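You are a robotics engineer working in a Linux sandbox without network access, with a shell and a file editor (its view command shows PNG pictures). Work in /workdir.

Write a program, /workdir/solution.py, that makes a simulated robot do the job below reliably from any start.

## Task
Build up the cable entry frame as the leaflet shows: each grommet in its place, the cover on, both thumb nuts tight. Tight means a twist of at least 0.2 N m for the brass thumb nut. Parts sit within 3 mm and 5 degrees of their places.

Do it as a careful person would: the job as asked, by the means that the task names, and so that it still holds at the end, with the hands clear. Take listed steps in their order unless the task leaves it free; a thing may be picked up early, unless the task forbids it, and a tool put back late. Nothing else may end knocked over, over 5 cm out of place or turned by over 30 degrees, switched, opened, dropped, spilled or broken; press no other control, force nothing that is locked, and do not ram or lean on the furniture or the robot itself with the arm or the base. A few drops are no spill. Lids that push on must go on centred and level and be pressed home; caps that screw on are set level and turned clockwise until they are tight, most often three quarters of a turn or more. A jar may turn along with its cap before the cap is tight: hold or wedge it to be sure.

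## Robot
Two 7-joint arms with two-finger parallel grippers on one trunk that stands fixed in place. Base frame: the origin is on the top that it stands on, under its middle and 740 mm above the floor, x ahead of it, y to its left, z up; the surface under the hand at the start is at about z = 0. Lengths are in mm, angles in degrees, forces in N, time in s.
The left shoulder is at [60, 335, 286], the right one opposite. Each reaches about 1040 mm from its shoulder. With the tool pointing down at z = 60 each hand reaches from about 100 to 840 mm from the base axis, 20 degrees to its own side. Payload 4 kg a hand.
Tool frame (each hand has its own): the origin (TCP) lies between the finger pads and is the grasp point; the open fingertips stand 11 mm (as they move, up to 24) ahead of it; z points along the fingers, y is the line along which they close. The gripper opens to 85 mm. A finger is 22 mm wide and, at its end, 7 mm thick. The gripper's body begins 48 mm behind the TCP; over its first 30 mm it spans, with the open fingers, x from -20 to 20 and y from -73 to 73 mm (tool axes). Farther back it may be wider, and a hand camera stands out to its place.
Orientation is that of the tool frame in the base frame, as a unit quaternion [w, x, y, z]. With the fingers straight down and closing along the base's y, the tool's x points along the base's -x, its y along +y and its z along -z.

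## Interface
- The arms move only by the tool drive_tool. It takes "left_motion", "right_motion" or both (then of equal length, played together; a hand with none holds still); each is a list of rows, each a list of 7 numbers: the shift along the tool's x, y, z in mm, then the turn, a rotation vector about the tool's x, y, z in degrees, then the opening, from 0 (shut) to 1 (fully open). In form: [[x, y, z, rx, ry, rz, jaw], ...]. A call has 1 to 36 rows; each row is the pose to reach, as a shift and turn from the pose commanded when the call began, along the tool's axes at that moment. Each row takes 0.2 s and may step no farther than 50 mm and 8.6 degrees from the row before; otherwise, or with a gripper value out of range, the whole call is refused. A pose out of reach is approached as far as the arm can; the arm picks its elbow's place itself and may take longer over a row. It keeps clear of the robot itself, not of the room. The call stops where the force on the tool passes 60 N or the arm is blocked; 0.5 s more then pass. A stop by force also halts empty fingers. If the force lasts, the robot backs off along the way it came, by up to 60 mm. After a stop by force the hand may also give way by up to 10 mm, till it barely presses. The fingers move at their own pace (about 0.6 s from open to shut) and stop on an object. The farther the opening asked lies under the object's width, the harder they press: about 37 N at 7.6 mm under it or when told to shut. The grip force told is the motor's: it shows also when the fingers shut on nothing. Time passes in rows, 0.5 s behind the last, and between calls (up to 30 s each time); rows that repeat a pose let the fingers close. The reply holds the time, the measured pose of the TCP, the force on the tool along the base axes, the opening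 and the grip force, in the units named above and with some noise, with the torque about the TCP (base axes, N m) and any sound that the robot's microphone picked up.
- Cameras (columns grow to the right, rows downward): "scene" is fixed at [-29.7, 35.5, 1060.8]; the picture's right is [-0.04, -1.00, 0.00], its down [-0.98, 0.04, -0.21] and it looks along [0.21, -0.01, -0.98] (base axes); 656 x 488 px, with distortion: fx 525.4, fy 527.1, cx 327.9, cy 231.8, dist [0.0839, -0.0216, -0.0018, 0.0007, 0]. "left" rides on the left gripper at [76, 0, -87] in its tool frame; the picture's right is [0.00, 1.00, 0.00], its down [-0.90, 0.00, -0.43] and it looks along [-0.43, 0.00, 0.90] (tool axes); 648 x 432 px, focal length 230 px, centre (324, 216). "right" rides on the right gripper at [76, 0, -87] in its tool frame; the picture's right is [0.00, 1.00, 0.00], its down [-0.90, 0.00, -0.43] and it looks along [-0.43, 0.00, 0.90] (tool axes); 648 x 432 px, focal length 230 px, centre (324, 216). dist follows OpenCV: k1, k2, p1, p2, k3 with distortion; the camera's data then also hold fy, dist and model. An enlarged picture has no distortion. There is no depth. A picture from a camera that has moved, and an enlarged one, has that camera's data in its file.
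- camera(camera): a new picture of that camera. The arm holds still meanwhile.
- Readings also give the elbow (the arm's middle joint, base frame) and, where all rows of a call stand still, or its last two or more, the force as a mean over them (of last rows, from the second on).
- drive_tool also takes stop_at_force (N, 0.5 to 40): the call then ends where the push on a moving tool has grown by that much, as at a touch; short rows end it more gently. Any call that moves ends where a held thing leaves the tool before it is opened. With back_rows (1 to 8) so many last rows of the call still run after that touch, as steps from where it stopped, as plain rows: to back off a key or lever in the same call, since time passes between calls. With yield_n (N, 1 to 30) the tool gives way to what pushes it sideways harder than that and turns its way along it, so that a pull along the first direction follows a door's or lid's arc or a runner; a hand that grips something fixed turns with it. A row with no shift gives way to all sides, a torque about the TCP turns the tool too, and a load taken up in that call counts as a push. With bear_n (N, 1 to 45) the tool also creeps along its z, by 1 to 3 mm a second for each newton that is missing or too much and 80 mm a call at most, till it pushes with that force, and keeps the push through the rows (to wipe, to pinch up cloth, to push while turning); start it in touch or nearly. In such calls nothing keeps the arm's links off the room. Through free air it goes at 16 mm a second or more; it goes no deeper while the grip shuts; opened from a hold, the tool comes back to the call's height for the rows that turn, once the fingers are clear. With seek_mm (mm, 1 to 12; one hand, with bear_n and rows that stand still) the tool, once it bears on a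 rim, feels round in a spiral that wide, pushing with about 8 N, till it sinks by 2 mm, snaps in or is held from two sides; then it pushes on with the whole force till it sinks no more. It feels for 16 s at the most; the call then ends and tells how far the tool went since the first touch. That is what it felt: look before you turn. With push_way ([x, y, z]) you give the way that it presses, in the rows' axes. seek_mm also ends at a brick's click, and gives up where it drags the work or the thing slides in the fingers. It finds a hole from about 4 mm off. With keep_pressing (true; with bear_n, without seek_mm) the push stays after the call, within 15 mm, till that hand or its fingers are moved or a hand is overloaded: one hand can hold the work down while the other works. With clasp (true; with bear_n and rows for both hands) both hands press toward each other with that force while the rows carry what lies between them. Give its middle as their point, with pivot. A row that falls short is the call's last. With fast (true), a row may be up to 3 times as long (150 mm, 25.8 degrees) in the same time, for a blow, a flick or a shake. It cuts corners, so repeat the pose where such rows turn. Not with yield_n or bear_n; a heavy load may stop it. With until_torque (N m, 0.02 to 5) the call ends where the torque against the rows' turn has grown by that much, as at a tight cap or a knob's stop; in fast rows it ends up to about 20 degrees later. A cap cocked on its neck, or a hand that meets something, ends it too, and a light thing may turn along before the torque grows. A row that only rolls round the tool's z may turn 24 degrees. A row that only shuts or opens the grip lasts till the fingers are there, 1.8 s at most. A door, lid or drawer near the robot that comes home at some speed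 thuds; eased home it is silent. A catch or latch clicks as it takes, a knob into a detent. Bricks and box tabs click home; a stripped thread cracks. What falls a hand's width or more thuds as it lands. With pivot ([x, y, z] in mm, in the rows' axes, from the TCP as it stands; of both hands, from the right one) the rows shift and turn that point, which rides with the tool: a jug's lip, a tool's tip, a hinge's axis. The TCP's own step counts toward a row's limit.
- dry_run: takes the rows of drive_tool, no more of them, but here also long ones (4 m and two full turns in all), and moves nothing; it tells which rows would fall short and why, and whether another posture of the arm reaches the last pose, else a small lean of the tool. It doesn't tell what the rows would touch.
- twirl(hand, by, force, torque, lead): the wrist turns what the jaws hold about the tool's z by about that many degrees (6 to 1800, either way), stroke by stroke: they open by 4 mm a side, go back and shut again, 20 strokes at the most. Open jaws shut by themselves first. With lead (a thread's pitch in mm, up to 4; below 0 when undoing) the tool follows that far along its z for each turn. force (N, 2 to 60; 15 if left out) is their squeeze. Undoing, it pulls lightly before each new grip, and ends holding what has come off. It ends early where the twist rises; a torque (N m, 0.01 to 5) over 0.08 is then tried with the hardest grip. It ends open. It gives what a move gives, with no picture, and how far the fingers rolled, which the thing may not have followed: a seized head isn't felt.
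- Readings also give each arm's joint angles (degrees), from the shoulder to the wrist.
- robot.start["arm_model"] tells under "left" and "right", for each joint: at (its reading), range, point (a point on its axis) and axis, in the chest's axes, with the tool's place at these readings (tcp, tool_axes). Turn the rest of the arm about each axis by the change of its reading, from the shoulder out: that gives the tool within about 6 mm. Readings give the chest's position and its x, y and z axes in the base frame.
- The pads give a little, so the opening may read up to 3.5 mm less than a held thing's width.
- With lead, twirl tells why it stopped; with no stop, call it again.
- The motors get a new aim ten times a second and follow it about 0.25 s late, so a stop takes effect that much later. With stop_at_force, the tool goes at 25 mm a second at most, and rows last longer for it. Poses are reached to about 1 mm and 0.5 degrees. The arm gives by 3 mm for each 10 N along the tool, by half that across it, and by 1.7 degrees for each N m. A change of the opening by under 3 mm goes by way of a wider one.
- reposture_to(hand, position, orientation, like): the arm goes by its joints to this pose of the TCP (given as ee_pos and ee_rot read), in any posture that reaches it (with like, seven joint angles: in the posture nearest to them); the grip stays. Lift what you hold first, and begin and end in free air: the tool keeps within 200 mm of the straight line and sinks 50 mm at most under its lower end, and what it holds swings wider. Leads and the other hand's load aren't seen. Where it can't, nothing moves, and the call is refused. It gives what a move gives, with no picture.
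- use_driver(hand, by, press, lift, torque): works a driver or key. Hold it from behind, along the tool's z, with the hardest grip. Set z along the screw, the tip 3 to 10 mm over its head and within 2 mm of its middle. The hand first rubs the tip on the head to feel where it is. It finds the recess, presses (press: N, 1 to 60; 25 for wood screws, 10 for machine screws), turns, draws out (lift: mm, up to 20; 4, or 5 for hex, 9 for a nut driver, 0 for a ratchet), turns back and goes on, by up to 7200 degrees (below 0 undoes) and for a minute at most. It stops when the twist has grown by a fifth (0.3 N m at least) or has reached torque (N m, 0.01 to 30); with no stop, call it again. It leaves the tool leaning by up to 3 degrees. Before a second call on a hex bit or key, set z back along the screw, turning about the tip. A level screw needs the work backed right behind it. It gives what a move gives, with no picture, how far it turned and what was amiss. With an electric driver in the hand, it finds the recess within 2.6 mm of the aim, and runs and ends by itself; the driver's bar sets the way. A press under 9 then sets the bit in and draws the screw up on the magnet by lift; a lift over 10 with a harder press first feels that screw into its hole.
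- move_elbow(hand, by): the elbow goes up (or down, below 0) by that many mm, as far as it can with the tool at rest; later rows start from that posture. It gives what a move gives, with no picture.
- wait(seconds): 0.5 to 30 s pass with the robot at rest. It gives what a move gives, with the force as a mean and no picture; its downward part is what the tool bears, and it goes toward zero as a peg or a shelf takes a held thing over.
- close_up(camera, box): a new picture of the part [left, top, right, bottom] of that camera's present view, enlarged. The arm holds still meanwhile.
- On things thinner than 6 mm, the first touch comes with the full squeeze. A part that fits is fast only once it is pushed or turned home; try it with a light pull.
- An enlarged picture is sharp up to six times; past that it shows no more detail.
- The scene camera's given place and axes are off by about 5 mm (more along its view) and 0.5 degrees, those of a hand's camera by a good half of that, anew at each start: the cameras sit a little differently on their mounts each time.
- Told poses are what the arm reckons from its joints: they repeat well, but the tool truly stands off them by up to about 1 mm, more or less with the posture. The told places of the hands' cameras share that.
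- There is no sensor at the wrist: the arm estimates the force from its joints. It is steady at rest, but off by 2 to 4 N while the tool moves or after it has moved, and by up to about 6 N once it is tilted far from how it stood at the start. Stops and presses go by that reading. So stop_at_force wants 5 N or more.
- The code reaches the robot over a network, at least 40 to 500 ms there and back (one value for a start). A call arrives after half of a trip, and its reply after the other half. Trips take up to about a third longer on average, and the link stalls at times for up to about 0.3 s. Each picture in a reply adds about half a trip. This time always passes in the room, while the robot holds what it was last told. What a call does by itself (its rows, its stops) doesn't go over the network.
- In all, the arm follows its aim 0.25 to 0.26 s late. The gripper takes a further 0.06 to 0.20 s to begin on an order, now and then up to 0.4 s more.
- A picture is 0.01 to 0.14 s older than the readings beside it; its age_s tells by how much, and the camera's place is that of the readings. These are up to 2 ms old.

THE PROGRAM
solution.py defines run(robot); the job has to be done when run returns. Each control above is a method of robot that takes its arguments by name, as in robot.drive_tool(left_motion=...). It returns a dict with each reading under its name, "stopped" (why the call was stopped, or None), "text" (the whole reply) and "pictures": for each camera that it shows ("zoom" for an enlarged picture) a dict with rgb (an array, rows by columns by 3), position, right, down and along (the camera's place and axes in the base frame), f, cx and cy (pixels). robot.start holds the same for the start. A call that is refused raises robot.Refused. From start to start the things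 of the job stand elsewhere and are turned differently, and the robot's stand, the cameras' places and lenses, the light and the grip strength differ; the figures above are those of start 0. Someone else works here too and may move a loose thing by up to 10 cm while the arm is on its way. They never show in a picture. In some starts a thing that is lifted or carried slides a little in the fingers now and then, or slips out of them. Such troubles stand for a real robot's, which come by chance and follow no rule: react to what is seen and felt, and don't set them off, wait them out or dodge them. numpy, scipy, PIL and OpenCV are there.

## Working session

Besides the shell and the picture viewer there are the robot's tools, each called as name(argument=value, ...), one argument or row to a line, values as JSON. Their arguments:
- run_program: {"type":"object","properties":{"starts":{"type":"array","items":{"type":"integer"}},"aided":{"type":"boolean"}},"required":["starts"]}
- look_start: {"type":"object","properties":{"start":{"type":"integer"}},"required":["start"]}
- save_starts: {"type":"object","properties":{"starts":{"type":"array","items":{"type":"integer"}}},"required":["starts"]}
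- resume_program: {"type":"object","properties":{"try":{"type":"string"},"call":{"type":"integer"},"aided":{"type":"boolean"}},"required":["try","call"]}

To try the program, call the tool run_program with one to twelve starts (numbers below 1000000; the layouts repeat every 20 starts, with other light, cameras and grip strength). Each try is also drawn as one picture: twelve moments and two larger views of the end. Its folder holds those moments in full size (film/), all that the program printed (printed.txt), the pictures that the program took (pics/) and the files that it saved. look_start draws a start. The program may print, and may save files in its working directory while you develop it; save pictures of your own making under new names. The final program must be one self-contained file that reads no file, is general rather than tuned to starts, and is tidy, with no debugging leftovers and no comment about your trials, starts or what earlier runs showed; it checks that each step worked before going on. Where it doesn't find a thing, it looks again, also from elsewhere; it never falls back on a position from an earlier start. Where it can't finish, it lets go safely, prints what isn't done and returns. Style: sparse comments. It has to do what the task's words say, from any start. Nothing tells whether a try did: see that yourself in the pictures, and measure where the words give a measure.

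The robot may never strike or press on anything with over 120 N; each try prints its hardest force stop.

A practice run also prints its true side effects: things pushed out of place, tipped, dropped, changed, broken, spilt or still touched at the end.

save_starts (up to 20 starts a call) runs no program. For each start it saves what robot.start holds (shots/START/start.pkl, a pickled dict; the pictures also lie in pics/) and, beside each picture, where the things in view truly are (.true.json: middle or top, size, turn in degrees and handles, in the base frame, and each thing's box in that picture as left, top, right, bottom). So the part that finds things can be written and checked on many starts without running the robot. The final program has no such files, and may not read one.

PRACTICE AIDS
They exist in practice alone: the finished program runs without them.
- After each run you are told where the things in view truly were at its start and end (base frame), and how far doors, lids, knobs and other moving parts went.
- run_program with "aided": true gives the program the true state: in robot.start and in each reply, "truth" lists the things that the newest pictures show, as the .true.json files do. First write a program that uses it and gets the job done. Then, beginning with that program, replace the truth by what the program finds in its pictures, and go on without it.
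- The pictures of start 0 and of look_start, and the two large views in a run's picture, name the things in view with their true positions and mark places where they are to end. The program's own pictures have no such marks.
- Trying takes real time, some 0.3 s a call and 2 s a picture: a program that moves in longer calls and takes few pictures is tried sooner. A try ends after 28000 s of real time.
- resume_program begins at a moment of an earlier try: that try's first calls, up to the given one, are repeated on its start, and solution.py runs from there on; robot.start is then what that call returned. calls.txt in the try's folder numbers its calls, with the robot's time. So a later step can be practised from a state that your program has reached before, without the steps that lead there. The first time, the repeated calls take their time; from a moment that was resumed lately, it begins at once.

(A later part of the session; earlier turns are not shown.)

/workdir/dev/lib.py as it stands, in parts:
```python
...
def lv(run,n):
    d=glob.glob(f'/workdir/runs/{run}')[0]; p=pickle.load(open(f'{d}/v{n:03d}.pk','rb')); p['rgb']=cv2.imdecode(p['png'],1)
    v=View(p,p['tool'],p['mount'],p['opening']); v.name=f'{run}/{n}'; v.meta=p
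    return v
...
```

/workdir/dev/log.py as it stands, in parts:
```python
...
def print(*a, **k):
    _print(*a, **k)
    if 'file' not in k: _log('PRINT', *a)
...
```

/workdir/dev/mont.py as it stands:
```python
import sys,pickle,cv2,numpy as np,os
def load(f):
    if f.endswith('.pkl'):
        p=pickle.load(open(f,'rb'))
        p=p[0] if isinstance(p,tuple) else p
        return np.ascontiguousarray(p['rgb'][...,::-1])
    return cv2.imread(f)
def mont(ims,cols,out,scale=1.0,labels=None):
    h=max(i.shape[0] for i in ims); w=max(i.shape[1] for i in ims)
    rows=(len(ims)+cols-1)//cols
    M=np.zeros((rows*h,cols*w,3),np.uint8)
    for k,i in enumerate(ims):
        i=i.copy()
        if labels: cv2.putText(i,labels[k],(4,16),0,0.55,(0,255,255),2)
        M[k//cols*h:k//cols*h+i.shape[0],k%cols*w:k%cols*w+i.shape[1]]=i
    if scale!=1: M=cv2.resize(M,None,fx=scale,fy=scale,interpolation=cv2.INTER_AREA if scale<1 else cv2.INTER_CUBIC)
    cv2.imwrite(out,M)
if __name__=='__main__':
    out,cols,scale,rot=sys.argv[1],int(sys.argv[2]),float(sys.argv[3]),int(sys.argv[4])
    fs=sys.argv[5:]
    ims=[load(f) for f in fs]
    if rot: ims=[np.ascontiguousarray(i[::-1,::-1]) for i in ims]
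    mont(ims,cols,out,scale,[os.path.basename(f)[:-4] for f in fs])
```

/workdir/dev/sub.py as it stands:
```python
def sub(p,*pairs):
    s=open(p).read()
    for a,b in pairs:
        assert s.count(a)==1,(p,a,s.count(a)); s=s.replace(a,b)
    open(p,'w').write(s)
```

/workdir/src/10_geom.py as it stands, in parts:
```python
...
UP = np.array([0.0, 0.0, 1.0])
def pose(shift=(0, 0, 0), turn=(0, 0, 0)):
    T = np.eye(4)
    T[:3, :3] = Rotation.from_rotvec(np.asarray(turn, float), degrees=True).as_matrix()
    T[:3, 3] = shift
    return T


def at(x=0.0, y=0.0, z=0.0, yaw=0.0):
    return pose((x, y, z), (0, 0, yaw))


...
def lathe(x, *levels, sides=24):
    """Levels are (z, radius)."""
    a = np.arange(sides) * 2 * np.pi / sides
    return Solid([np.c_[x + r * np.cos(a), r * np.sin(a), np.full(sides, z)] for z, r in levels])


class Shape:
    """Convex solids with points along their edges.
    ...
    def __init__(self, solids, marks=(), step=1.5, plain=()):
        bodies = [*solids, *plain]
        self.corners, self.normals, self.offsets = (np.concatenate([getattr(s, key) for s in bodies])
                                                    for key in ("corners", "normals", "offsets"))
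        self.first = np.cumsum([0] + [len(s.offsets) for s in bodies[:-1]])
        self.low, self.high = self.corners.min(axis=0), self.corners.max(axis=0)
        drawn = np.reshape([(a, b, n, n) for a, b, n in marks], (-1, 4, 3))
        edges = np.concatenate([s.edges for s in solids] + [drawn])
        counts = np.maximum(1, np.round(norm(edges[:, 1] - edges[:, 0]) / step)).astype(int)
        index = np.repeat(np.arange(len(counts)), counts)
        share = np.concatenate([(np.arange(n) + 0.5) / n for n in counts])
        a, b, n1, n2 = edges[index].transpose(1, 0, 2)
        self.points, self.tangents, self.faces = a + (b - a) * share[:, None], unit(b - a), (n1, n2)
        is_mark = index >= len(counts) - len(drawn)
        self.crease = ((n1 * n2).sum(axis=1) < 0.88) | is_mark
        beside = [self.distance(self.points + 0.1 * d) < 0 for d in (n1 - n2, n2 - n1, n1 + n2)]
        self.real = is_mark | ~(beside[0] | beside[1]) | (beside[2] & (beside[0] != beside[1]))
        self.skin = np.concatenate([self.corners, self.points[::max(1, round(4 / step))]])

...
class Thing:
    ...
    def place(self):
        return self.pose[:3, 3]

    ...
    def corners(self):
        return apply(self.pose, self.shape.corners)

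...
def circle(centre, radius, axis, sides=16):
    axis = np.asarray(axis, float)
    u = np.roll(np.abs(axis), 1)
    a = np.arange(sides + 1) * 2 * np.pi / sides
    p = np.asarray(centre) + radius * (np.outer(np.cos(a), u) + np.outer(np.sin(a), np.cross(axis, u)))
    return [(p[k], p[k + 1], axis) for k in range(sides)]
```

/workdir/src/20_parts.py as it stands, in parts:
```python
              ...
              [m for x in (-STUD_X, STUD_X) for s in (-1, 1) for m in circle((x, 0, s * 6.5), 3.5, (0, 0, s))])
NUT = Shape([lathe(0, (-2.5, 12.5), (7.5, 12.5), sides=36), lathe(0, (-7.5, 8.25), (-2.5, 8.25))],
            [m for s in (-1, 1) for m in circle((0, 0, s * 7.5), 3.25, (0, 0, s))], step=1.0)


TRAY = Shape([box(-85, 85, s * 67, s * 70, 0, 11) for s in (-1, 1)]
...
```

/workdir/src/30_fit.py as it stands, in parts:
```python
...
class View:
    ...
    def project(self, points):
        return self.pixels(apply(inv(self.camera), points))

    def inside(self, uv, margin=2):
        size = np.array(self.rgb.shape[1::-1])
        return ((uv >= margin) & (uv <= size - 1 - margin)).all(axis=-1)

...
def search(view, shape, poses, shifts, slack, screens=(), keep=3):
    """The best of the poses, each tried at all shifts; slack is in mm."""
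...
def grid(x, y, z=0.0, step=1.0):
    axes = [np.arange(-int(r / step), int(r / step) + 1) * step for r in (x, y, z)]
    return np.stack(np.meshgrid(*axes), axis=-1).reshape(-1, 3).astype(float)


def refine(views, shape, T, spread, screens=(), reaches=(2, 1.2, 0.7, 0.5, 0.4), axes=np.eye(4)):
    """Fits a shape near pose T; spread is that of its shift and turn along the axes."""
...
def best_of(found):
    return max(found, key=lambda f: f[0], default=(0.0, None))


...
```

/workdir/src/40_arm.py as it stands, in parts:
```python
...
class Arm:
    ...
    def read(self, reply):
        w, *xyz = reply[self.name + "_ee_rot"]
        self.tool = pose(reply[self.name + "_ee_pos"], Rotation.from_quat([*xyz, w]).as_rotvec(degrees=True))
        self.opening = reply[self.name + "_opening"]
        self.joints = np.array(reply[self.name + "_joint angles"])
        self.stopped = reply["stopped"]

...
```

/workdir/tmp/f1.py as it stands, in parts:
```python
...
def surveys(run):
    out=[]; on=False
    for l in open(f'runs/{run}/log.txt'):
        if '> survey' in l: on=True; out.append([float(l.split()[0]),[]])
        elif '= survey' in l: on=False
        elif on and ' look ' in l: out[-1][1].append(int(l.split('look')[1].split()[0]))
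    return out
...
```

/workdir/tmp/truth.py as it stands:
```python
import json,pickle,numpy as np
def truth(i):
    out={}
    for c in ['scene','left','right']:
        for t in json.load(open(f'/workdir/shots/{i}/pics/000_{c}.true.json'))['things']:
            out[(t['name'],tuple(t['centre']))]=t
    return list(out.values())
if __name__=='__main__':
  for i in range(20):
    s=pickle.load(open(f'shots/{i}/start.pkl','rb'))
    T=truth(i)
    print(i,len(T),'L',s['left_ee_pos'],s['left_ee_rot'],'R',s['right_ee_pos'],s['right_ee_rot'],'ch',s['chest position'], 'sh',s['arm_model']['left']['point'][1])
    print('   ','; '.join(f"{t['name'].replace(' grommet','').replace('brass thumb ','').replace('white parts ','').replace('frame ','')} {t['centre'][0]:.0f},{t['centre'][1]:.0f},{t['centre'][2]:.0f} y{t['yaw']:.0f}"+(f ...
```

View /workdir/tmp/a.png

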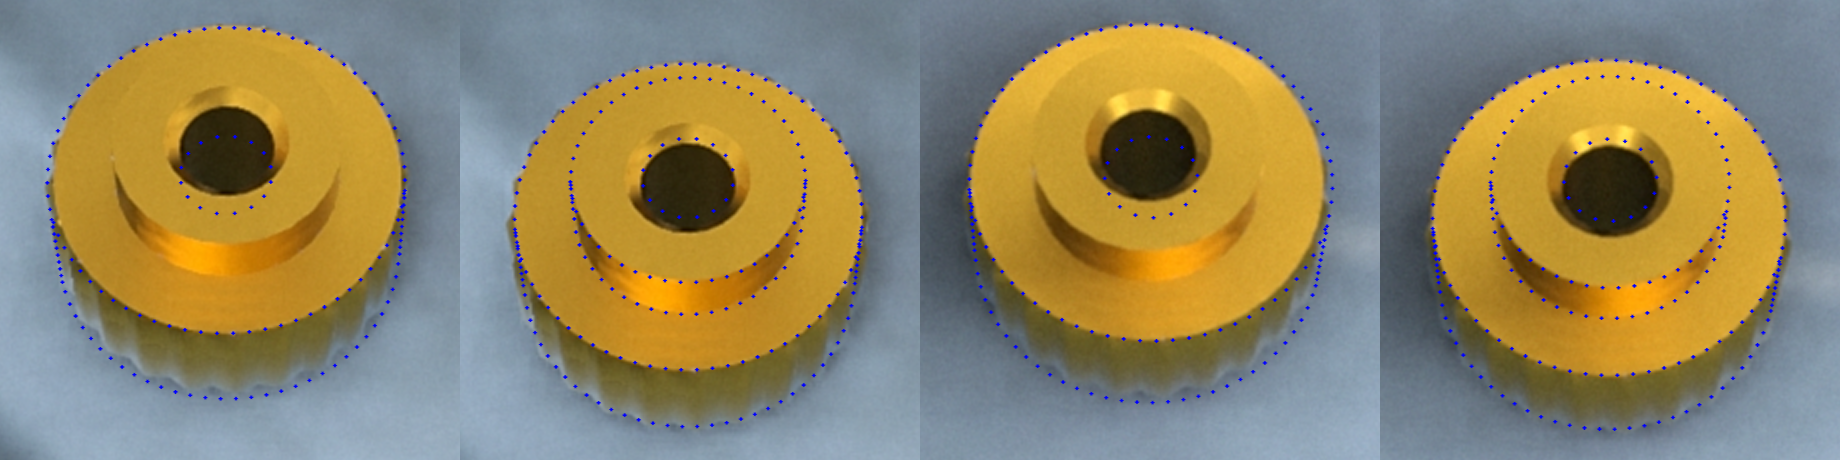

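```bash
cd /workdir && cat > tmp/g4.py <<'E'
exec(open('dev/lib.py').read())
import re
def nutviews(pat):
    for d in sorted(glob.glob(pat)):
        last=None
        for l in open(d+'/log.txt'):
            if re.search(r' look \d',l): last=int(l.split('look')[1].split()[0])
            if '= look_again <nut' in l:
                P=np.array(l.split('[')[1].split(']')[0].split(),float); z=eval(l.split(' z')[1].split(' s')[0])
                yield d.split('/')[-1],last,P,z
def shape(r,mark):
    return Shape([lathe(0, (-2.5, 12.5), (7.5, 12.5), sides=36), lathe(0, (-7.5, r), (-2.5, r))], circle((0,0,7.5),3.25,(0,0,1))+circle((0,0,-7.5),mark,(0,0,-1)), step=1.0)
if __name__=='__main__':
  S=[NUT,shape(8,4.4),shape(8.1,4.3)]
  for run,n,P,z in [*nutviews('runs/02[0]*'),*nutviews('runs/019*'),*nutviews('runs/013*')]:
    if abs(z[2])<.9 or P[2]>30: continue
    v=lv(run,n); out=[]; fl=4*(P[2]>9.5)
    for sh,turn in [(NUT,pose())]+[(s,pose(turn=(180,0,0))) for s in S]:
        best=best_of(refine([v],sh,T,(3,3,2,4,4,8)) for T in search(v,sh,[at(*P[:2],fl+7.5)@turn],grid(8,8,step=.8),.7,keep=1))
        out.append('%.2f/%.1f'%(best[0],best[1].place[2]-fl))
    print(run,n,z[2],*out)
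E
python tmp/g4.py
```

```text
020_start60 65 1.0 0.97/7.1 0.56/9.4 0.52/9.4 0.54/9.6
020_start60 78 1.0 0.95/7.6 0.38/8.0 0.36/8.0 0.36/8.0
020_start62 68 1.0 0.95/7.6 0.50/9.2 0.42/9.0 0.44/9.3
020_start62 77 1.0 0.96/7.3 0.51/10.0 0.50/10.0 0.49/10.1
020_start62 80 1.0 0.98/7.5 0.41/8.6 0.39/8.6 0.39/8.5
020_start62 89 1.0 0.95/7.4 0.49/9.2 0.47/9.1 0.48/9.2
020_start63 80 1.0 0.96/7.4 0.43/9.2 0.42/9.1 0.41/9.2
020_start63 93 1.0 0.96/7.2 0.50/9.6 0.48/9.6 0.48/9.6
020_start64 122 1.0 0.94/7.7 0.41/8.8 0.40/8.7 0.39/8.7
020_start64 131 1.0 0.82/6.1 0.79/6.9 0.84/7.1 0.85/6.8
020_start64 144 1.0 0.98/7.4 0.45/8.9 0.42/9.0 0.43/9.0
020_start64 147 1.0 0.72/6.4 0.78/7.3 0.89/7.3 0.87/7.1
020_start64 194 1.0 0.34/7.3 0.30/7.3 0.34/7.5 0.32/7.7
020_start65 69 1.0 0.99/7.7 0.39/8.6 0.40/8.7 0.40/8.6
020_start65 92 1.0 0.94/7.4 0.41/9.4 0.39/9.1 0.40/9.2
020_start65 115 0.94 0.43/7.2 0.33/7.0 0.28/7.6 0.28/7.5
020_start65 117 1.0 0.97/8.4 0.38/8.7 0.34/7.9 0.34/7.9
020_start66 71 1.0 0.94/7.7 0.43/8.9 0.39/9.2 0.40/9.2
020_start66 84 1.0 0.97/7.7 0.47/9.7 0.48/9.8 0.41/9.6
019_start61 83 1.0 0.96/7.1 0.43/9.2 0.47/9.6 0.46/9.6
019_start61 95 1.0 0.97/7.8 0.43/8.9 0.38/8.8 0.39/8.8
013_start24 86 1.0 0.95/7.9 0.41/8.8 0.40/9.3 0.40/9.3
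013_start24 96 1.0 0.95/7.9 0.45/8.9 0.41/8.8 0.43/9.0
013_start25 52 1.0 0.95/7.1 0.45/9.0 0.43/9.1 0.43/9.1
013_start25 70 0.94 0.45/7.4 0.37/7.1 0.34/7.4 0.30/7.0
013_start25 71 0.94 0.54/6.9 0.38/7.3 0.33/7.7 0.31/7.5
013_start25 80 0.94 0.51/8.1 0.40/6.7 0.35/7.4 0.35/8.0
013_start25 81 0.94 0.53/7.6 0.33/7.0 0.33/7.0 0.32/6.9
013_start25 115 0.98 0.45/7.3 0.42/7.6 0.38/7.4 0.37/7.6
013_start25 133 1.0 0.85/7.5 0.45/8.3 0.44/8.5 0.43/8.5
013_start25 134 1.0 0.86/7.5 0.46/8.6 0.46/8.9 0.45/8.8
013_start25 136 1.0 0.97/7.3 0.45/9.2 0.43/9.2 0.44/9.3
013_start25 148 1.0 0.97/7.4 0.45/9.6 0.42/9.6 0.42/9.5
013_start27 51 1.0 0.97/7.5 0.50/8.9 0.47/9.5 0.49/9.4
013_start27 71 0.98 0.36/7.5 0.19/7.3 0.17/7.5 0.18/7.5
013_start29 66 1.0 0.95/8.0 0.43/8.8 0.38/8.7 0.37/8.8
013_start29 76 1.0 0.93/7.4 0.45/8.9 0.42/8.9 0.41/8.9
013_start30 49 1.0 0.95/7.3 0.54/10.0 0.50/9.9 0.51/9.9
013_start30 52 1.0 0.94/7.1 0.56/9.8 0.55/9.9 0.54/9.6
013_start31 58 1.0 0.94/7.3 0.54/9.3 0.51/9.3 0.52/9.5
013_start31 68 1.0 0.96/8.0 0.35/8.1 0.32/8.1 0.32/8.1
013_start31 72 1.0 0.92/8.0 0.38/9.2 0.35/9.2 0.36/9.2
013_start32 51 1.0 0.98/7.3 0.51/9.8 0.46/9.9 0.47/9.6
013_start32 54 0.98 0.81/7.8 0.36/6.9 0.40/8.2 0.37/7.8
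013_start34 62 1.0 0.96/7.2 0.46/9.1 0.45/9.5 0.45/9.6
013_start34 65 0.94 0.51/7.7 0.43/7.9 0.35/8.0 0.36/7.8
013_start34 66 0.94 0.54/7.2 0.35/7.4 0.33/7.1 0.36/7.2
013_start34 68 1.0 0.96/7.2 0.45/9.4 0.44/9.5 0.44/9.5
013_start36 59 1.0 0.93/7.3 0.51/9.6 0.48/9.5 0.46/9.4
013_start36 69 1.0 0.96/7.0 0.53/10.2 0.48/10.2 0.49/10.2
013_start36 73 1.0 0.93/7.4 0.47/9.6 0.45/9.6 0.45/9.7
013_start36 86 1.0 0.95/7.0 0.54/10.3 0.51/10.3 0.51/10.2
013_start36 90 1.0 0.95/7.2 0.53/10.1 0.50/10.0 0.51/9.9
013_start36 94 1.0 0.95/7.1 0.54/10.2 0.52/10.1 0.51/10.3
013_start36 107 1.0 0.93/7.2 0.47/9.0 0.45/9.0 0.45/9.1
013_start36 111 1.0 0.93/7.3 0.48/9.4 0.45/9.4 0.46/9.5
013_start36 123 1.0 0.95/7.3 0.42/9.0 0.43/9.2 0.43/9.2
013_start36 132 1.0 0.91/7.2 0.50/9.3 0.47/9.4 0.47/9.4
013_start36 136 1.0 0.96/7.1 0.48/9.4 0.46/9.5 0.47/9.6
013_start36 149 0.98 0.60/6.9 0.76/7.0 0.82/7.1 0.80/7.1
013_start36 154 1.0 0.84/6.2 0.84/7.2 0.89/7.4 0.90/7.3
013_start36 159 1.0 0.65/7.4 0.83/7.3 0.89/7.5 0.89/7.4
013_start36 164 1.0 0.85/5.9 0.87/6.8 0.90/7.1 0.91/6.9
013_start36 169 1.0 0.83/6.4 0.86/6.9 0.89/7.3 0.91/7.1
013_start36 174 1.0 0.83/6.0 0.85/7.0 0.90/7.2 0.89/7.1
013_start36 179 1.0 0.84/6.2 0.82/7.0 0.89/7.3 0.89/7.1
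013_start36 188 1.0 0.82/5.8 0.88/6.5 0.91/7.3 0.93/7.0
013_start36 193 1.0 0.58/6.7 0.71/7.5 0.82/7.2 0.82/7.4
013_start36 198 1.0 0.80/6.3 0.72/7.5 0.80/7.2 0.79/7.5
013_start36 203 1.0 0.77/6.2 0.73/7.4 0.80/7.1 0.80/7.4
013_start36 208 1.0 0.77/6.2 0.72/7.3 0.82/7.1 0.79/7.3
013_start36 213 1.0 0.80/6.1 0.70/7.6 0.81/7.3 0.81/7.6
013_start36 218 1.0 0.80/6.9 0.72/7.7 0.80/7.3 0.78/7.6
013_start36 223 1.0 0.74/5.9 0.73/7.4 0.82/7.2 0.81/7.4
013_start36 228 1.0 0.82/6.2 0.73/7.5 0.81/7.2 0.79/7.5
013_start36 233 1.0 0.79/6.4 0.71/7.5 0.81/7.2 0.80/7.5
013_start36 238 1.0 0.60/7.3 0.71/7.4 0.81/7.2 0.80/7.4
013_start36 243 1.0 0.76/6.6 0.74/7.4 0.81/7.1 0.81/7.3
013_start36 248 1.0 0.79/6.0 0.73/7.5 0.81/7.2 0.79/7.4
013_start36 253 1.0 0.63/6.8 0.71/7.5 0.82/7.3 0.81/7.5
013_start36 258 0.92 0.78/6.2 0.73/7.4 0.79/7.1 0.80/7.4
013_start36 259 -1.0 0.68/6.7 0.84/7.1 0.89/7.2 0.88/7.2
013_start36 261 1.0 0.80/6.0 0.73/7.2 0.81/7.0 0.79/7.2
013_start36 266 1.0 0.78/6.3 0.73/7.4 0.80/7.1 0.79/7.3
013_start36 275 -1.0 0.77/6.1 0.83/7.3 0.88/7.4 0.88/7.3
013_start36 277 0.98 0.62/7.3 0.70/5.7 0.79/5.3 0.82/5.4
013_start36 278 -1.0 0.66/6.4 0.89/7.0 0.94/7.6 0.92/7.2
013_start36 280 -1.0 0.82/5.7 0.89/7.0 0.95/7.3 0.95/7.1
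013_start36 282 -1.0 0.68/6.4 0.81/7.0 0.86/7.1 0.86/7.0
013_start36 283 1.0 0.84/6.0 0.89/7.3 0.93/7.5 0.94/7.4
013_start36 288 1.0 0.63/7.0 0.87/7.3 0.92/7.5 0.93/7.3
013_start36 293 1.0 0.81/5.7 0.87/7.0 0.90/7.2 0.92/7.0
013_start36 306 1.0 0.82/5.6 0.84/6.8 0.88/7.6 0.89/7.1
013_start36 311 1.0 0.80/6.3 0.72/7.6 0.80/7.3 0.79/7.5
013_start37 49 1.0 0.98/7.4 0.49/9.5 0.45/9.4 0.44/9.4
013_start37 52 1.0 0.99/6.8 0.65/10.9 0.47/11.0 0.48/11.1
013_start37 54 1.0 0.96/7.2 0.53/9.5 0.48/9.5 0.49/9.5
013_start38 96 1.0 0.95/7.5 0.46/9.2 0.44/9.0 0.42/9.1
013_start38 105 1.0 0.99/7.1 0.56/9.8 0.53/9.8 0.53/9.9
013_start38 107 1.0 0.98/7.1 0.52/8.7 0.51/8.9 0.51/8.8
013_start38 109 1.0 0.95/6.8 0.61/10.2 0.56/10.2 0.57/10.4
013_start38 111 1.0 0.97/6.9 0.57/9.7 0.52/9.7 0.52/9.7
013_start38 113 1.0 0.96/7.0 0.56/9.6 0.52/9.5 0.53/9.6
013_start38 115 1.0 0.97/7.0 0.55/9.6 0.55/9.7 0.53/9.6
013_start38 117 1.0 0.96/7.0 0.58/9.5 0.57/9.5 0.56/9.4
013_start38 119 1.0 0.98/6.8 0.50/8.9 0.49/8.9 0.49/8.8
013_start38 121 1.0 0.97/7.1 0.52/9.4 0.52/9.4 0.52/9.4
013_start38 123 1.0 0.95/7.0 0.59/9.7 0.53/9.9 0.54/9.8
013_start38 125 1.0 0.96/6.9 0.58/9.5 0.54/9.6 0.54/9.5
013_start38 127 1.0 0.97/6.8 0.59/9.5 0.53/9.5 0.55/9.5
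013_start38 129 1.0 0.97/7.0 0.58/9.6 0.56/9.6 0.54/9.6
013_start38 131 1.0 0.96/6.9 0.53/9.1 0.52/9.2 0.51/9.1
013_start38 133 1.0 0.97/7.0 0.57/9.4 0.56/9.4 0.57/9.4
013_start38 135 1.0 0.97/7.0 0.59/9.4 0.53/9.4 0.53/9.3
013_start38 137 1.0 0.96/7.0 0.56/9.3 0.54/9.4 0.54/9.4
013_start38 139 1.0 0.96/6.9 0.58/9.3 0.56/9.3 0.55/9.3
013_start38 141 1.0 0.96/7.1 0.56/9.5 0.54/9.6 0.53/9.4
013_start38 143 1.0 0.98/7.2 0.54/9.2 0.54/9.3 0.53/9.3
013_start38 145 1.0 0.97/6.9 0.56/9.4 0.53/9.2 0.52/9.1
013_start38 147 1.0 0.95/7.0 0.47/8.9 0.46/8.9 0.50/9.0
013_start38 149 1.0 0.97/7.0 0.55/9.2 0.53/9.3 0.51/9.3
013_start38 151 1.0 0.97/7.2 0.50/9.1 0.47/9.1 0.48/9.2
013_start38 153 1.0 0.97/6.9 0.59/9.3 0.57/9.4 0.55/9.3
013_start38 155 1.0 0.97/7.1 0.56/9.2 0.54/9.3 0.54/9.2
013_start38 157 1.0 0.98/6.9 0.57/9.7 0.52/9.8 0.54/9.7
013_start38 159 1.0 0.97/6.9 0.58/9.3 0.55/9.4 0.56/9.3
013_start38 161 1.0 0.97/7.1 0.52/9.0 0.49/9.1 0.53/9.2
013_start38 163 1.0 0.97/7.2 0.55/9.4 0.52/9.5 0.52/9.5
013_start38 165 1.0 0.96/6.9 0.59/9.4 0.54/9.4 0.54/9.4
013_start38 167 1.0 0.98/7.0 0.57/9.2 0.54/9.2 0.56/9.2
013_start38 169 1.0 0.97/7.0 0.55/9.6 0.53/9.6 0.54/9.7
013_start38 171 1.0 0.97/7.1 0.57/9.5 0.55/9.6 0.55/9.6
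013_start38 173 1.0 0.97/6.9 0.53/9.3 0.51/9.4 0.51/9.3
013_start38 175 1.0 0.96/7.1 0.51/9.2 0.50/9.2 0.52/9.2
013_start38 177 1.0 0.96/7.2 0.53/9.3 0.49/9.2 0.53/9.3
013_start38 179 1.0 0.97/7.0 0.56/9.5 0.49/9.3 0.51/9.4
013_start39 75 1.0 0.93/7.6 0.49/8.9 0.47/9.1 0.46/9.2
013_start39 77 1.0 0.95/7.9 0.37/7.8 0.35/7.7 0.35/7.8
013_start39 87 1.0 0.93/7.5 0.52/9.7 0.49/9.8 0.50/9.8
```

```bash
cd /workdir && python - <<'E'
exec(open('dev/sub.py').read())
sub('src/20_parts.py',
('''NUT = Shape([lathe(0, (-2.5, 12.5), (7.5, 12.5), sides=36), lathe(0, (-7.5, 8.25), (-2.5, 8.25))],
            [m for s in (-1, 1) for m in circle((0, 0, s * 7.5), 3.25, (0, 0, s))], step=1.0)

''','''NUT = Shape([lathe(0, (-2.5, 12.5), (7.5, 12.5), sides=36), lathe(0, (-7.5, 8), (-2.5, 8))],
            circle((0, 0, 7.5), 3.25, UP) + circle((0, 0, -7.5), 4.4, -UP), step=1.0)
'''))
sub('src/10_geom.py',
("        self.skin = np.concatenate([self.corners, self.points[::max(1, round(4 / step))]])",
"        cores = [s.corners.mean(axis=0) for s in bodies]\n        self.skin = np.concatenate([self.corners, cores, self.points[::max(1, round(4 / step))]])"))
E
cat > tmp/g5.py <<'E'
exec(open('tmp/f1.py').read().split("if __name__")[0])
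def test(run,k,P):
    P=np.array(P,float)
    for n in surveys(run)[k][1]:
        v=lv(run,n)
        if not v.inside(v.project(P),15): continue
        out=[]
        for turn in (pose(),pose(turn=(180,0,0))):
            best=best_of(refine([v],NUT,T,(3,3,2,4,4,8)) for T in search(v,NUT,[pose(P)@turn],grid(8,8,step=1),1,keep=2))
            out.append('%.2f/%.1f'%(best[0],best[1].place[2]))
        print(run,n,P,*out)
S=surveys('020_start64'); print([s[0] for s in S])
k=[i for i,s in enumerate(S) if abs(s[0]-1055.2)<1][0]
test('020_start64',k,(377,166,7.5)); test('020_start64',k+1,(229,124,7.5))
for P in ((309,-182,11.5),(415,-84,7.5)): test('020_start64',0,P)
for P in ((158,-35,7.5),(189,-94,7.5)): test('020_start62',0,P)
for P in ((425,-209,7.5),(357,-415,7.5)): test('020_start63',0,P)
for P in ((393,-189,7.5),(325,-77,7.5)): test('020_start66',0,P)
E
python tmp/g5.py; W=220 tmp/L 020_start64 1490 2400 | grep -v -e '> park' -e clear_hand -e '> release' -e '= choose' -e 'recognise' -e '> survey' -e '= survey' | cut -c1-170| head -60
```

```text
[18.4, 93.3, 209.9, 332.1, 423.7, 848.0, 915.6, 1055.2, 1191.2, 1438.8, 1494.1, 1556.0, 1618.2, 1676.5, 1737.7, 1796.8, 1857.4]
020_start64 129 [377.  166.    7.5] 0.75/7.3 0.68/6.9
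020_start64 130 [377.  166.    7.5] 0.76/7.3 0.62/6.9
020_start64 136 [229.  124.    7.5] 0.83/7.1 0.64/7.5
020_start64 4 [ 309.  -182.    11.5] 0.67/11.5 0.45/11.4
020_start64 5 [ 309.  -182.    11.5] 0.65/11.3 0.39/11.5
020_start64 5 [415.  -84.    7.5] 0.70/7.3 0.39/7.8
020_start62 4 [158.  -35.    7.5] 0.68/7.8 0.37/7.6
020_start62 4 [189.  -94.    7.5] 0.67/7.9 0.36/7.6
020_start63 5 [ 425.  -209.     7.5] 0.71/6.8 0.44/7.4
020_start63 6 [ 357.  -415.     7.5] 0.80/7.4 0.50/7.7
020_start63 7 [ 357.  -415.     7.5] 0.78/7.4 0.50/7.8
020_start66 5 [ 393.  -189.     7.5] 0.68/7.0 0.42/7.5
020_start66 4 [325.  -77.    7.5] 0.85/8.1 0.48/8.0
020_start66 5 [325.  -77.    7.5] 0.86/8.2 0.48/7.9
1510.6 471 > search_frame ()
1538.7 471 = over_seat 0.35 h -2.90 <nut [309.5 14.5 98.6] yaw-90.0 z[-0.0, 0.0, 1.0] s1.00>
1538.7 473 = find_strays (){'nut': 1}
1550.4 473 = over_seat 0.49 h -3.53 <nut [310.8 14.8 98.7] yaw-90.0 z[-0.0, 0.0, 1.0] s1.00>
1550.4 475 = find_strays (){'nut': 1}
1550.4 475 PRINT Looking again: nothing is seen of: nut
1571.5 501 > search_frame ()
1601.7 501 = over_seat 0.42 h -2.14 <nut [309.7 15.2 98.3] yaw-90.0 z[-0.0, 0.0, 1.0] s1.00>
1601.7 503 = find_strays (){'nut': 1}
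1613.2 504 = over_seat 0.33 h 3.48 <nut [308.1 18.8 98.2] yaw-89.9 z[-0.0, 0.0, 1.0] s1.00>
1613.2 506 = find_strays (){'nut': 1}
1613.2 506 PRINT Looking again: nothing is seen of: nut
1668.2 554 PRINT Looking again: the nut is not where it was seen
1727.2 598 = look_again <nut [335.8 199.3 7.6] yaw0.0 z[-0.0, 0.01, 1.0] s0.87>
1727.2 600 > take (<grasp left [[335.9 199.1 34. ] h60.0 [ 0.5 -0.3]] w25 j39 direct=True>, <nut [335.8 199.3 7.6] yaw0.0 z[-0.0, 0.01, 1.0] s0.87>)
1734.7 600 PRINT Looking again: the fingers missed the nut
1788.5 636 PRINT Looking again: the nut is not where it was seen
1846.6 673 PRINT Looking again: the nut is not where it was seen
1873.4 705 > search_frame ()
1908.5 706 = over_seat 0.27 h -1.33 <nut [309.9 18.8 98.3] yaw-90.0 z[-0.0, 0.0, 1.0] s1.00>
1908.5 708 = find_strays (){'nut': 1}
1918.6 708 UNWIND right [ -97.4 -27.2 -148.8 86.9 -14.7 70. 130.6] -> [ -4.9 18.2 -42.1 82.1 12.2 84.1 143. ] True [[ 433.7 -153.8 347.9] h0.0 [ 0.1 -0.2]]
1926.9 708 = over_seat 0.56 h -3.44 <nut [311.3 15.3 98.3] yaw-90.0 z[-0.0, 0.0, 1.0] s1.00>
1926.9 711 = find_strays (<nut [311.3 15.3 94.9] yaw-90.0 z[-0.0, 0.01, 1.0] s1.00>){'nut': 1}
1926.9 711 > reach_for_nut (<nut [311.3 15.3 94.9] yaw-90.0 z[-0.0, 0.01, 1.0] s1.00>, <nut [75. 0. 99.] yaw0.0 z[0.0, 0.0, 1.0] s1.00>)
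1943.2 712 > tighten (<nut [75. 0. 99.] yaw0.0 z[0.0, 0.0, 1.0] s1.00>)
1976.8 712 = follow right 12 [[309.6 15.4 118.1] h-99.1 [ 0. -0.]] err[ 0.3 -0.3 0.4] F[-1.9, -0.7, -1.6] Tz0.01 o25.2 g41.7 q[59, 29, 7, 106, -5, 44, 32] FAILED stopped 
1982.2 712 = resists False 
2283.0 713 = follow right 12 [[309.1 15.6 117.5] h-49.3 [-0.2 0.1]] err[-0.2 -0.1 -0. ] F[-1.6, -0.4, -2.2] Tz0.03 o25.6 g41.5 q[24, 38, -46, 105, 34, 52, 45] FAILED stop
2288.3 713 = resists False 
2352.5 713 PRINT Looking again: the nut does not come tight
2369.3 713 UNWIND right [101.5 44.6 81.3 103.2 -46.5 74.3 -67.2] -> [ -4. 18.4 -41.1 81.6 11.8 84.6 143.2] True [[ 433.6 -153.2 347.8] h-0.1 [0.1 0.1]]
2373.9 713 PRINT Not done, still to be fitted: nut
```

```bash
cd /workdir && W=230 tmp/L 020_start63 770 800 a | grep -v -e ' look [0-9]' | head -14; echo;  W=230 tmp/L 020_start65 669 1320 | grep -v -e '> park' -e clear_hand -e '> release' -e '= choose' -e '> survey' -e '= survey' -e 'stopped in row . (.*the force'| head -60
```

```text
 775.0 278 = follow right 24 [[311. -84.6 131.9] h-5.4 [ 0. -0.1]] err[-0.6 0.2 0.5] F[-2.4, 0.0, 0.3] Tz-0.05 o25.5 g32.6 q[-1, 38, -67, 118, 45, 55, 84] 
 775.0 278 INJECT low <nut [310.4 -84.4 109.8] yaw130.1 z[-0.0, -0.0, 1.0] s1.00>
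 776.6 278 = follow right 2 [[311.1 -84.8 131.6] h-5.4 [ 0. -0.1]] err[-0.3 -0.1 -0. ] F[-2.6, 0.2, 0.6] Tz-0.05 o39.7 g0.0 q[-1, 38, -67, 118, 45, 55, 84] 
 778.2 278 = follow right 2 [[311.1 -84.5 131.7] h-5.4 [ 0. -0.1]] err[-0.2 0.2 0.1] F[-3.1, 1.2, 0.1] Tz-0.03 o25.5 g31.2 q[-1, 38, -67, 118, 45, 55, 84] 
 778.2 278 PRINT Looking again: injected slip
 778.2 278 > clear_hand ()
 778.2 278 > put_down ()
 778.2 278 = in_hand 0.99
 778.2 278 = measure_load [ 1.3 0. 26.2] lean [-1.8 -0.1]
 780.8 278 = follow right 11 [[323.3 -80.9 149.4] h-8.1 [-0.1 -0.5]] err[-73.1 -36.7 90.7] F[-3.7, 0.4, -1.0] Tz-0.12 o15.7 g0.0 q[-2, 37, -68, 114, 42, 58, 85] FAILED stopped in row 3 (right hand): the held thing left the tool; t
 780.8 278 PRINT Looking again: the right hand stopped: stopped in row 3 (right hand): the held thing left the tool; the commanded pose is now the measured one
 780.8 278 > clear_hand ()
 780.8 278 > release (65.00)
 782.2 279 = follow right 2 [[323.2 -80.8 149.3] h-8.1 [-0.1 -0.4]] err[-0.1 0.1 -0.1] F[-3.4, 0.4, -0.9] Tz-0.14 o24.9 g0.0 q[-2, 37, -68, 114, 42, 58, 85] 

 672.2 146 PRINT Looking again: injected slip
 698.0 172 > search_frame ()
 729.6 172 = over_seat 0.18 h -1.34 <nut [308.5 15.8 99.3] yaw-89.6 z[-0.0, -0.0, 1.0] s1.00>
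 729.6 172 = over_seat 0.13 h 0.61 <nut [ 309.4 -134.2 98.9] yaw-89.6 z[-0.0, -0.0, 1.0] s1.00>
 729.6 175 = find_strays (<nut [308.5 -9.8 97.1] yaw45.6 z[-0.02, 0.0, 1.0] s1.00>){'nut': 1}
 738.5 176 recognise (0.00, None)
 738.5 176 recognise (0.93, < [308.4 -10.2 97.8] yaw-0.8 z[-0.01, -0.0, 1.0] s1.00>)
 738.5 176 = look_again <nut [308.4 -10.2 97.8] yaw-0.8 z[-0.01, -0.0, 1.0] s1.00>
 738.5 176 > take (<grasp left [[308.7 -10.2 121.7] h60.0 [0.5 0.3]] w25 j39 direct=True>, <nut [308.4 -10.2 97.8] yaw-0.8 z[-0.01, -0.0, 1.0] s1.00>)
 748.5 176 > insert (<nut [-75. 0. 99.] yaw0.0 z[0.0, 0.0, 1.0] s1.00>)
 756.4 177 = measure_load [ 0.2 -0. 22.8] lean [-0.4 0.3]
 773.5 177 = start_thread False
 784.6 177 = measure_load [-0.4 -0.1 23.3] lean [-4.3 0.3]
 806.1 178 = start_thread False
 817.0 178 = measure_load [-0.3 -0. 23.1] lean [-4.4 0.3]
 832.6 178 = start_thread False
 834.0 178 = insert False
 834.0 178 PRINT Looking again: the nut does not go into its seat
 834.0 178 > put_down ()
 834.0 179 = measure_load [-0.2 -0. 22.7] lean [-4.4 0.2]
 893.8 200 recognise (0.94, < [227.4 -21.7 7.4] yaw0.2 z[-0.0, 0.0, 1.0] s1.00>)
 893.8 200 = look_again <nut [227.4 -21.7 7.4] yaw0.2 z[-0.0, 0.0, 1.0] s1.00>
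 893.8 200 > take (<grasp right [[227.4 -21.7 28.8] h-45.0 [-0. 0.1]] w25 j39 direct=True>, <nut [227.4 -21.7 7.4] yaw0.2 z[-0.0, 0.0, 1.0] s1.00>)
 903.2 200 > insert (<nut [-75. 0. 99.] yaw0.0 z[0.0, 0.0, 1.0] s1.00>)
 907.2 200 = measure_load [ 1.3 0. 20.5] lean [-2. -0.]
 928.5 200 = start_thread True
 928.5 200 = insert True
 928.5 200 > tighten (<nut [-75. 0. 99.] yaw0.0 z[0.0, 0.0, 1.0] s1.00>)
 935.0 200 = follow right 12 [[305.5 10.6 129.4] h11.4 [1.9 1. ]] err[-4.2 -4.5 3.2] F[-1.0, 0.4, -1.7] Tz-0.02 o36.5 g0.1 q[9, 57, -81, 106, 59, 72, 84] FAILED 
 935.0 200 PRINT Looking again: the right hand stopped: it fell short of its goal
 963.1 201 UNWIND right [ -86.2 48.8 -123.7 105.9 40. 103. 51.4] -> [120. -29.1 71.3 91.6 27.7 97.5 132.8] True [[ 375.3 -264.7 391.1] h0.1 [ 0.1 -0.1]]
 975.8 219 > search_frame ()
1000.4 219 = over_seat 0.27 h -1.89 <nut [308.2 11.5 99.5] yaw-89.6 z[-0.0, -0.0, 1.0] s1.00>
1000.4 219 = over_seat 0.12 h 0.28 <nut [ 309.2 -138.5 99.1] yaw-89.6 z[-0.0, -0.0, 1.0] s1.00>
1000.4 221 = find_strays (<nut [312. 19. 98.3] yaw45.5 z[0.01, 0.0, 1.0] s1.00>){'nut': 1}
1007.8 222 recognise (0.32, < [324.6 44.9 28.5] yaw-120.5 z[0.0, 1.0, 0.01] s1.00>)
1007.8 222 recognise (0.66, < [310.8 18.1 99.7] yaw-0.2 z[0.0, 0.04, 1.0] s1.00>)
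1007.8 223 recognise (0.37, < [322.3 41.6 35.5] yaw-120.4 z[0.0, 1.0, 0.01] s1.00>)
1007.8 223 recognise (0.42, < [320.4 39. 42.5] yaw-120.5 z[-0.0, 1.0, 0.01] s1.00>)
1007.8 227 recognise (0.59, < [311.9 18.4 100. ] yaw-0.4 z[0.13, 0.11, 0.99] s1.00>)
1007.8 227 = look_again <nut [309.6 16.3 103.3] yaw45.6 z[-0.0, 0.01, 1.0] s1.00>
1007.8 227 > take (<grasp left [[309.8 16.2 124.7] h45.0 [0.5 0.2]] w25 j39 direct=True>, <nut [309.6 16.3 103.3] yaw45.6 z[-0.0, 0.01, 1.0] s1.00>)
1022.2 227 = follow left 4 [[310.3 14.8 157.2] h44.9 [-0.3 0.4]] err[ 0.6 -1.1 -12.3] F[1.4, 0.6, 0.8] Tz-0.1 o16.5 g0.1 q[35, 25, -22, 108, 11, 49, 73] FAILED stopped in row 4 (left hand): the held thing left the tool; the comman
1022.2 227 PRINT Looking again: the left hand stopped: stopped in row 4 (left hand): the held thing left the tool; the commanded pose is now the measured one
1046.7 246 > search_frame ()
1071.5 246 = over_seat 0.80 h 5.75 <nut [309.7 15.2 99.4] yaw-89.8 z[-0.0, -0.0, 1.0] s1.00>
1071.5 246 = over_seat 0.16 h -0.34 <nut [ 310.2 -134.8 99. ] yaw-89.8 z[-0.0, -0.0, 1.0] s1.00>
1071.5 249 = find_strays (<nut [309.7 15.3 105.2] yaw-89.8 z[0.0, -0.01, 1.0] s1.00>){'nut': 1}
1071.5 249 > reach_for_nut (<nut [309.7 15.3 105.2] yaw-89.8 z[0.0, -0.01, 1.0] s1.00>, <nut [-75. 0. 99.] yaw0.0 z[0.0, 0.0, 1.0] s1.00>)
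1091.8 249 > tighten (<nut [-75. 0. 99.] yaw0.0 z[0.0, 0.0, 1.0] s1.00>)
1227.6 249 = follow left 12 [[309.6 12.8 118.5] h-135.0 [-0.4 0. ]] err[-0.4 0.6 -0.4] F[0.7, 1.1, -0.9] Tz-0.01 o25.2 g25.4 q[-83, -62, -90, 109, -63, 82, -35] FAILED stopped in row 3 (left hand): the torque grew by the amount as
1240.7 249 = resists True the twist at the wrist rose to the torque asked for
1248.9 249 = follow left 12 [[310. 13.3 120.1] h-120.8 [-0.1 -0.1]] err[-0.3 0.7 0.7] F[1.3, 0.5, -2.6] Tz-0.07 o26.1 g25.6 q[-84, -69, -82, 109, -68, 91, -45] FAILED stopped in row 2 (left hand): the torque grew by the amount ask
1263.0 249 = resists True the twist at the wrist rose to the torque asked for
1263.0 249 = tighten None
1266.3 249 = over_seat 0.93 h 0.65 <nut [310. 12.4 99.4] yaw-89.7 z[-0.0, -0.0, 1.0] s1.00>
1272.7 250 recognise (0.48, < [ 224.7 -321.7 13.2] yaw-88.3 z[0.0, 1.0, -0.02] s1.00>)
1272.7 251 recognise (0.48, < [ 224.7 -321.7 13.2] yaw-88.3 z[0.0, 1.0, -0.02] s1.00>)
1272.7 251 recognise (0.52, < [ 227.3 -322.3 15.1] yaw-0.1 z[-0.05, -0.02, 1.0] s1.00>)
1272.7 252 recognise (0.49, < [ 231.1 -321.9 21.3] yaw-0.5 z[0.02, 0.01, 1.0] s1.00>)
```

```bash
cd /workdir && awk '$1>=748 && $1<=800' runs/020_start65/log.txt | grep -v '^ *<' | sed 's/  */ /g' | cut -c1-190 | head -34;  awk '$1>=903 && $1<=936' runs/020_start65/log.txt | sed 's/  */ /g' | cut -c1-190
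```

```text
 748.5 176 = follow left 4 [[308.2 -10.7 166.8] h59.9 [0.8 0.3]] err[-0.1 -0.4 -0.1] F[3.0, 0.3, -1.2] Tz-0.01 o25.5 g21.3 q[55, 25, 2, 103, -2, 53, 68] 
 748.5 176 > insert (<nut [-75. 0. 99.] yaw0.0 z[0.0, 0.0, 1.0] s1.00>)
 756.4 176 = follow left 27 [[309.1 16.6 156. ] h-119.0 [-0.2 0.3]] err[-0.1 0.7 0.1] F[1.0, -0.1, -0.4] Tz0.14 o25.5 g21.1 q[86, 29, 49, 109, -26, 54, -86] 
 756.4 176 look 80 left f752
 756.4 177 = in_hand 0.99
 756.4 177 = measure_load [ 0.2 -0. 22.8] lean [-0.4 0.3]
 756.4 177 frame fit 0.48 < [308. -59.1 0.2] yaw-89.6 z[-0.0, -0.0, 1.0] s1.00>
 756.4 177 frame fit 0.41 < [308. -56.2 0.2] yaw-89.6 z[-0.0, -0.0, 1.0] s1.00>
 756.4 177 frame fit 0.68 < [308.1 -63. 0.2] yaw-89.6 z[-0.0, -0.0, 1.0] s1.00>
 756.4 177 = measure_frame < [308.1 -63. 0.2] yaw-89.6 z[-0.0, -0.0, 1.0] s1.00>
 759.1 177 = follow left 2 [[307.9 11.3 141.6] h-119.0 [ 0.1 -0.1]] err[-0.1 -0.5 0.1] F[1.1, -0.7, -0.9] Tz0.09 o25.5 g21.3 q[85, 30, 48, 110, -28, 52, -85] 
 760.6 177 = follow left 2 [[307.6 12. 132.8] h-118.9 [ 0.1 -0.5]] err[-0.4 0.2 0.3] F[1.7, -1.2, -0.8] Tz-0.01 o25.5 g21.5 q[84, 31, 47, 111, -30, 50, -83] 
 762.0 177 = follow left 2 [[308.3 11.7 132.3] h-119.0 [ 0.1 -0.6]] err[ 0.3 -0.1 -0.2] F[2.8, -0.8, -0.5] Tz0.1 o25.5 g20.8 q[84, 31, 47, 111, -30, 50, -83] 
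 763.5 177 = follow left 2 [[307.5 11. 128.7] h-119.0 [ 0.1 -0.5]] err[-0.5 -0.8 3.8] F[1.8, 0.9, -0.3] Tz0.12 o25.2 g20.6 q[84, 31, 46, 111, -30, 50, -83] FAILED stopped in row 2 (left hand
 772.2 177 = follow left 33 [[307.9 10.5 128.7] h-8.8 [ 0. -0.5]] err[ 0.4 -0.4 1.9] F[-0.3, 0.8, 4.0] Tz0.0 o25.2 g21.4 q[36, 28, -22, 109, 15, 45, 122] 
 773.5 177 = follow left 2 [[307.5 10.9 132.7] h-8.8 [ 0. -0.3]] err[-0.4 0.4 -1. ] F[2.3, -1.6, -2.1] Tz-0.01 o25.2 g20.9 q[36, 28, -22, 109, 15, 46, 122] 
 773.5 177 = start_thread False
 775.0 177 = follow left 2 [[307.4 11. 143.7] h-8.8 [ 0. -0.3]] err[-0.3 0.3 -0.8] F[0.8, -0.9, -1.6] Tz0.01 o25.2 g20.9 q[36, 26, -23, 108, 14, 48, 123] 
 784.6 177 = follow left 35 [[308.1 12.5 153.9] h-119.0 [ 0.2 -0.5]] err[ 0.1 0.7 -0.6] F[0.8, 1.4, -0.1] Tz0.04 o25.2 g20.5 q[82, 27, 42, 110, -23, 52, -89] 
 784.6 177 look 81 left f741
 784.6 177 = in_hand 1.00
 784.6 177 = measure_load [-0.4 -0.1 23.3] lean [-4.3 0.3]
 784.6 178 frame fit 0.53 < [307.7 -62.8 0.2] yaw-89.6 z[-0.0, -0.0, 1.0] s1.00>
 784.6 178 frame fit 0.46 < [307.7 -60.1 0.2] yaw-89.6 z[-0.0, -0.0, 1.0] s1.00>
 784.6 178 frame fit 0.49 < [307.7 -65.9 0.2] yaw-89.6 z[-0.0, -0.0, 1.0] s1.00>
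 784.6 178 = measure_frame < [307.7 -62.8 0.2] yaw-89.6 z[-0.0, -0.0, 1.0] s1.00>
 787.4 178 = follow left 2 [[309.4 13.9 142.3] h-119.0 [-0.1 -4.2]] err[0.7 0.1 0.5] F[0.7, 1.7, -0.2] Tz-0.01 o25.2 g20.5 q[77, 27, 39, 112, -28, 49, -83] 
 788.8 178 = follow left 2 [[308.4 13.5 132.7] h-119.0 [-0.1 -4.2]] err[-0.3 -0.3 -0.1] F[2.0, 0.1, 0.4] Tz0.06 o25.2 g20.5 q[76, 28, 38, 112, -29, 48, -82] 
 790.2 178 = follow left 2 [[308.5 13.4 132.8] h-119.0 [-0.1 -4.2]] err[-0.2 -0.4 -0. ] F[2.1, -0.5, 0.2] Tz0.08 o25.2 g21.7 q[76, 28, 38, 112, -29, 48, -82] 
 791.6 178 = follow left 2 [[308.5 13.6 132.6] h-119.0 [ 0.4 -4.5]] err[-0.2 -0.2 -0.2] F[3.2, 0.3, 0.0] Tz0.02 o25.2 g21.4 q[76, 28, 38, 113, -29, 47, -82] 
 793.0 178 = follow left 2 [[309.4 14.8 132.6] h-119.0 [-0.3 -4.5]] err[ 0.7 1. -0.2] F[1.9, 0.4, -0.5] Tz0.02 o25.2 g20.6 q[75, 28, 38, 112, -29, 48, -82] 
 794.5 178 = follow left 2 [[308.3 13.5 133.3] h-118.6 [ 0. -4.3]] err[-0.4 -0.3 0.5] F[2.5, 0.7, -1.3] Tz0.02 o25.2 g20.9 q[76, 28, 38, 112, -29, 48, -83] 
 796.1 178 = follow left 2 [[308.8 13.4 128.7] h-118.9 [ 0. -4.3]] err[ 0.1 -0.4 3.5] F[2.1, 0.7, 0.5] Tz0.12 o25.2 g20.8 q[76, 28, 38, 113, -29, 47, -82] FAILED stopped in row 2 (left hand)
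 903.2 200 = follow right 4 [[227.2 -21.8 74.4] h-44.9 [ 0. -0.1]] err[-0.3 0.2 0.4] F[-0.9, -0.2, -1.5] Tz0.03 o25.2 g23.3 q[67, 28, 7, 123, -7, 30, 80] 
 903.2 200 > insert (<nut [-75. 0. 99.] yaw0.0 z[0.0, 0.0, 1.0] s1.00>)
 907.2 200 = follow right 13 [[308.4 11.2 152.5] h5.3 [0.2 0.2]] err[ 0.5 -0.3 -0.9] F[-1.0, 0.1, -1.3] Tz-0.11 o25.2 g23.0 q[52, 26, -1, 105, 0, 50, 131] 
 907.2 200 look 93 right f920
 907.2 200 = in_hand 0.97
 907.2 200 = measure_load [ 1.3 0. 20.5] lean [-2. -0.]
 907.2 200 frame fit 0.36 < [307.6 -63.3 0.2] yaw-89.6 z[-0.0, -0.0, 1.0] s1.00>
 907.2 200 frame fit 0.40 < [307.2 -59.6 0.2] yaw-89.6 z[-0.0, -0.0, 1.0] s1.00>
 907.2 200 = measure_frame < [307.4 -63. 0.2] yaw-89.6 z[-0.0, -0.0, 1.0] s1.00>
 909.9 200 = follow right 2 [[307.9 11.8 139.1] h5.2 [ 0.3 -1.5]] err[-0.1 0.1 -0.1] F[-0.4, -0.4, -0.6] Tz0.05 o25.2 g22.7 q[54, 26, -1, 107, 2, 46, 129] 
 911.3 200 = follow right 2 [[308.6 11.5 129.6] h5.3 [ 0.3 -2. ]] err[ 0.6 -0.2 -0.6] F[-0.9, 1.2, -0.7] Tz0.05 o25.2 g23.5 q[54, 27, -1, 108, 2, 44, 129] 
 912.9 200 = follow right 2 [[307.4 11.2 131. ] h5.3 [ 0.3 -2. ]] err[-0.6 -0.5 0.8] F[-0.2, 0.8, -2.2] Tz-0.03 o25.2 g23.3 q[54, 27, -1, 108, 2, 44, 129] 
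 914.2 200 = follow right 2 [[308.3 12.5 129.9] h5.3 [-0.2 -1.5]] err[ 0.3 0.8 -0.3] F[-0.1, 0.4, 0.1] Tz0.05 o25.2 g22.9 q[54, 28, -1, 107, 2, 45, 129] 
 915.6 200 = follow right 2 [[307.7 11.1 130.8] h5.3 [ 0.3 -2. ]] err[-0.3 -0.6 0.6] F[-0.5, 0.0, -1.7] Tz0.12 o25.2 g23.1 q[54, 27, -1, 108, 2, 44, 129] 
 917.0 200 = follow right 2 [[308.4 12.5 129.3] h5.3 [ 0.3 -2. ]] err[ 0.4 0.8 -0.9] F[-0.8, -0.1, -1.5] Tz0.1 o25.2 g23.2 q[54, 27, -1, 108, 2, 44, 129] 
 918.5 200 = follow right 2 [[308.6 12.7 127.2] h5.3 [ 0.3 -2. ]] err[0.6 1. 4.6] F[-0.2, -0.4, 0.2] Tz0.09 o25.2 g23.8 q[54, 27, -1, 108, 2, 44, 128] FAILED stopped in row 2 (right hand): t
 927.1 200 = follow right 33 [[309.7 15.1 126.2] h115.0 [-0.1 -2.1]] err[1.9 1.7 0.9] F[4.8, 7.6, 0.8] Tz0.07 o25.2 g23.5 q[94, 41, 64, 108, -46, 60, -74] 
 928.5 200 = follow right 2 [[309.7 15.1 126.2] h115.0 [-0.2 -2. ]] err[ 0. 0. -5.] F[7.9, 10.3, -11.3] Tz0.11 o25.2 g22.9 q[94, 41, 64, 108, -46, 60, -74] 
 928.5 200 = start_thread True
 928.5 200 = insert True
 928.5 200 > tighten (<nut [-75. 0. 99.] yaw0.0 z[0.0, 0.0, 1.0] s1.00>)
 930.5 200 = follow right 2 [[309.8 15.2 126.2] h115.0 [-0.2 -2. ]] err[0.1 0.1 0. ] F[-1.2, 0.3, -0.7] Tz0.07 o36.5 g0.1 q[94, 41, 64, 108, -46, 60, -74] 
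 935.0 200 = follow right 12 [[305.5 10.6 129.4] h11.4 [1.9 1. ]] err[-4.2 -4.5 3.2] F[-1.0, 0.4, -1.7] Tz-0.02 o36.5 g0.1 q[9, 57, -81, 106, 59, 72, 84] FAILED 
 935.0 200 PRINT Looking again: the right hand stopped: it fell short of its goal
 935.0 200 > clear_hand ()
 935.0 200 > release (65.00)
```

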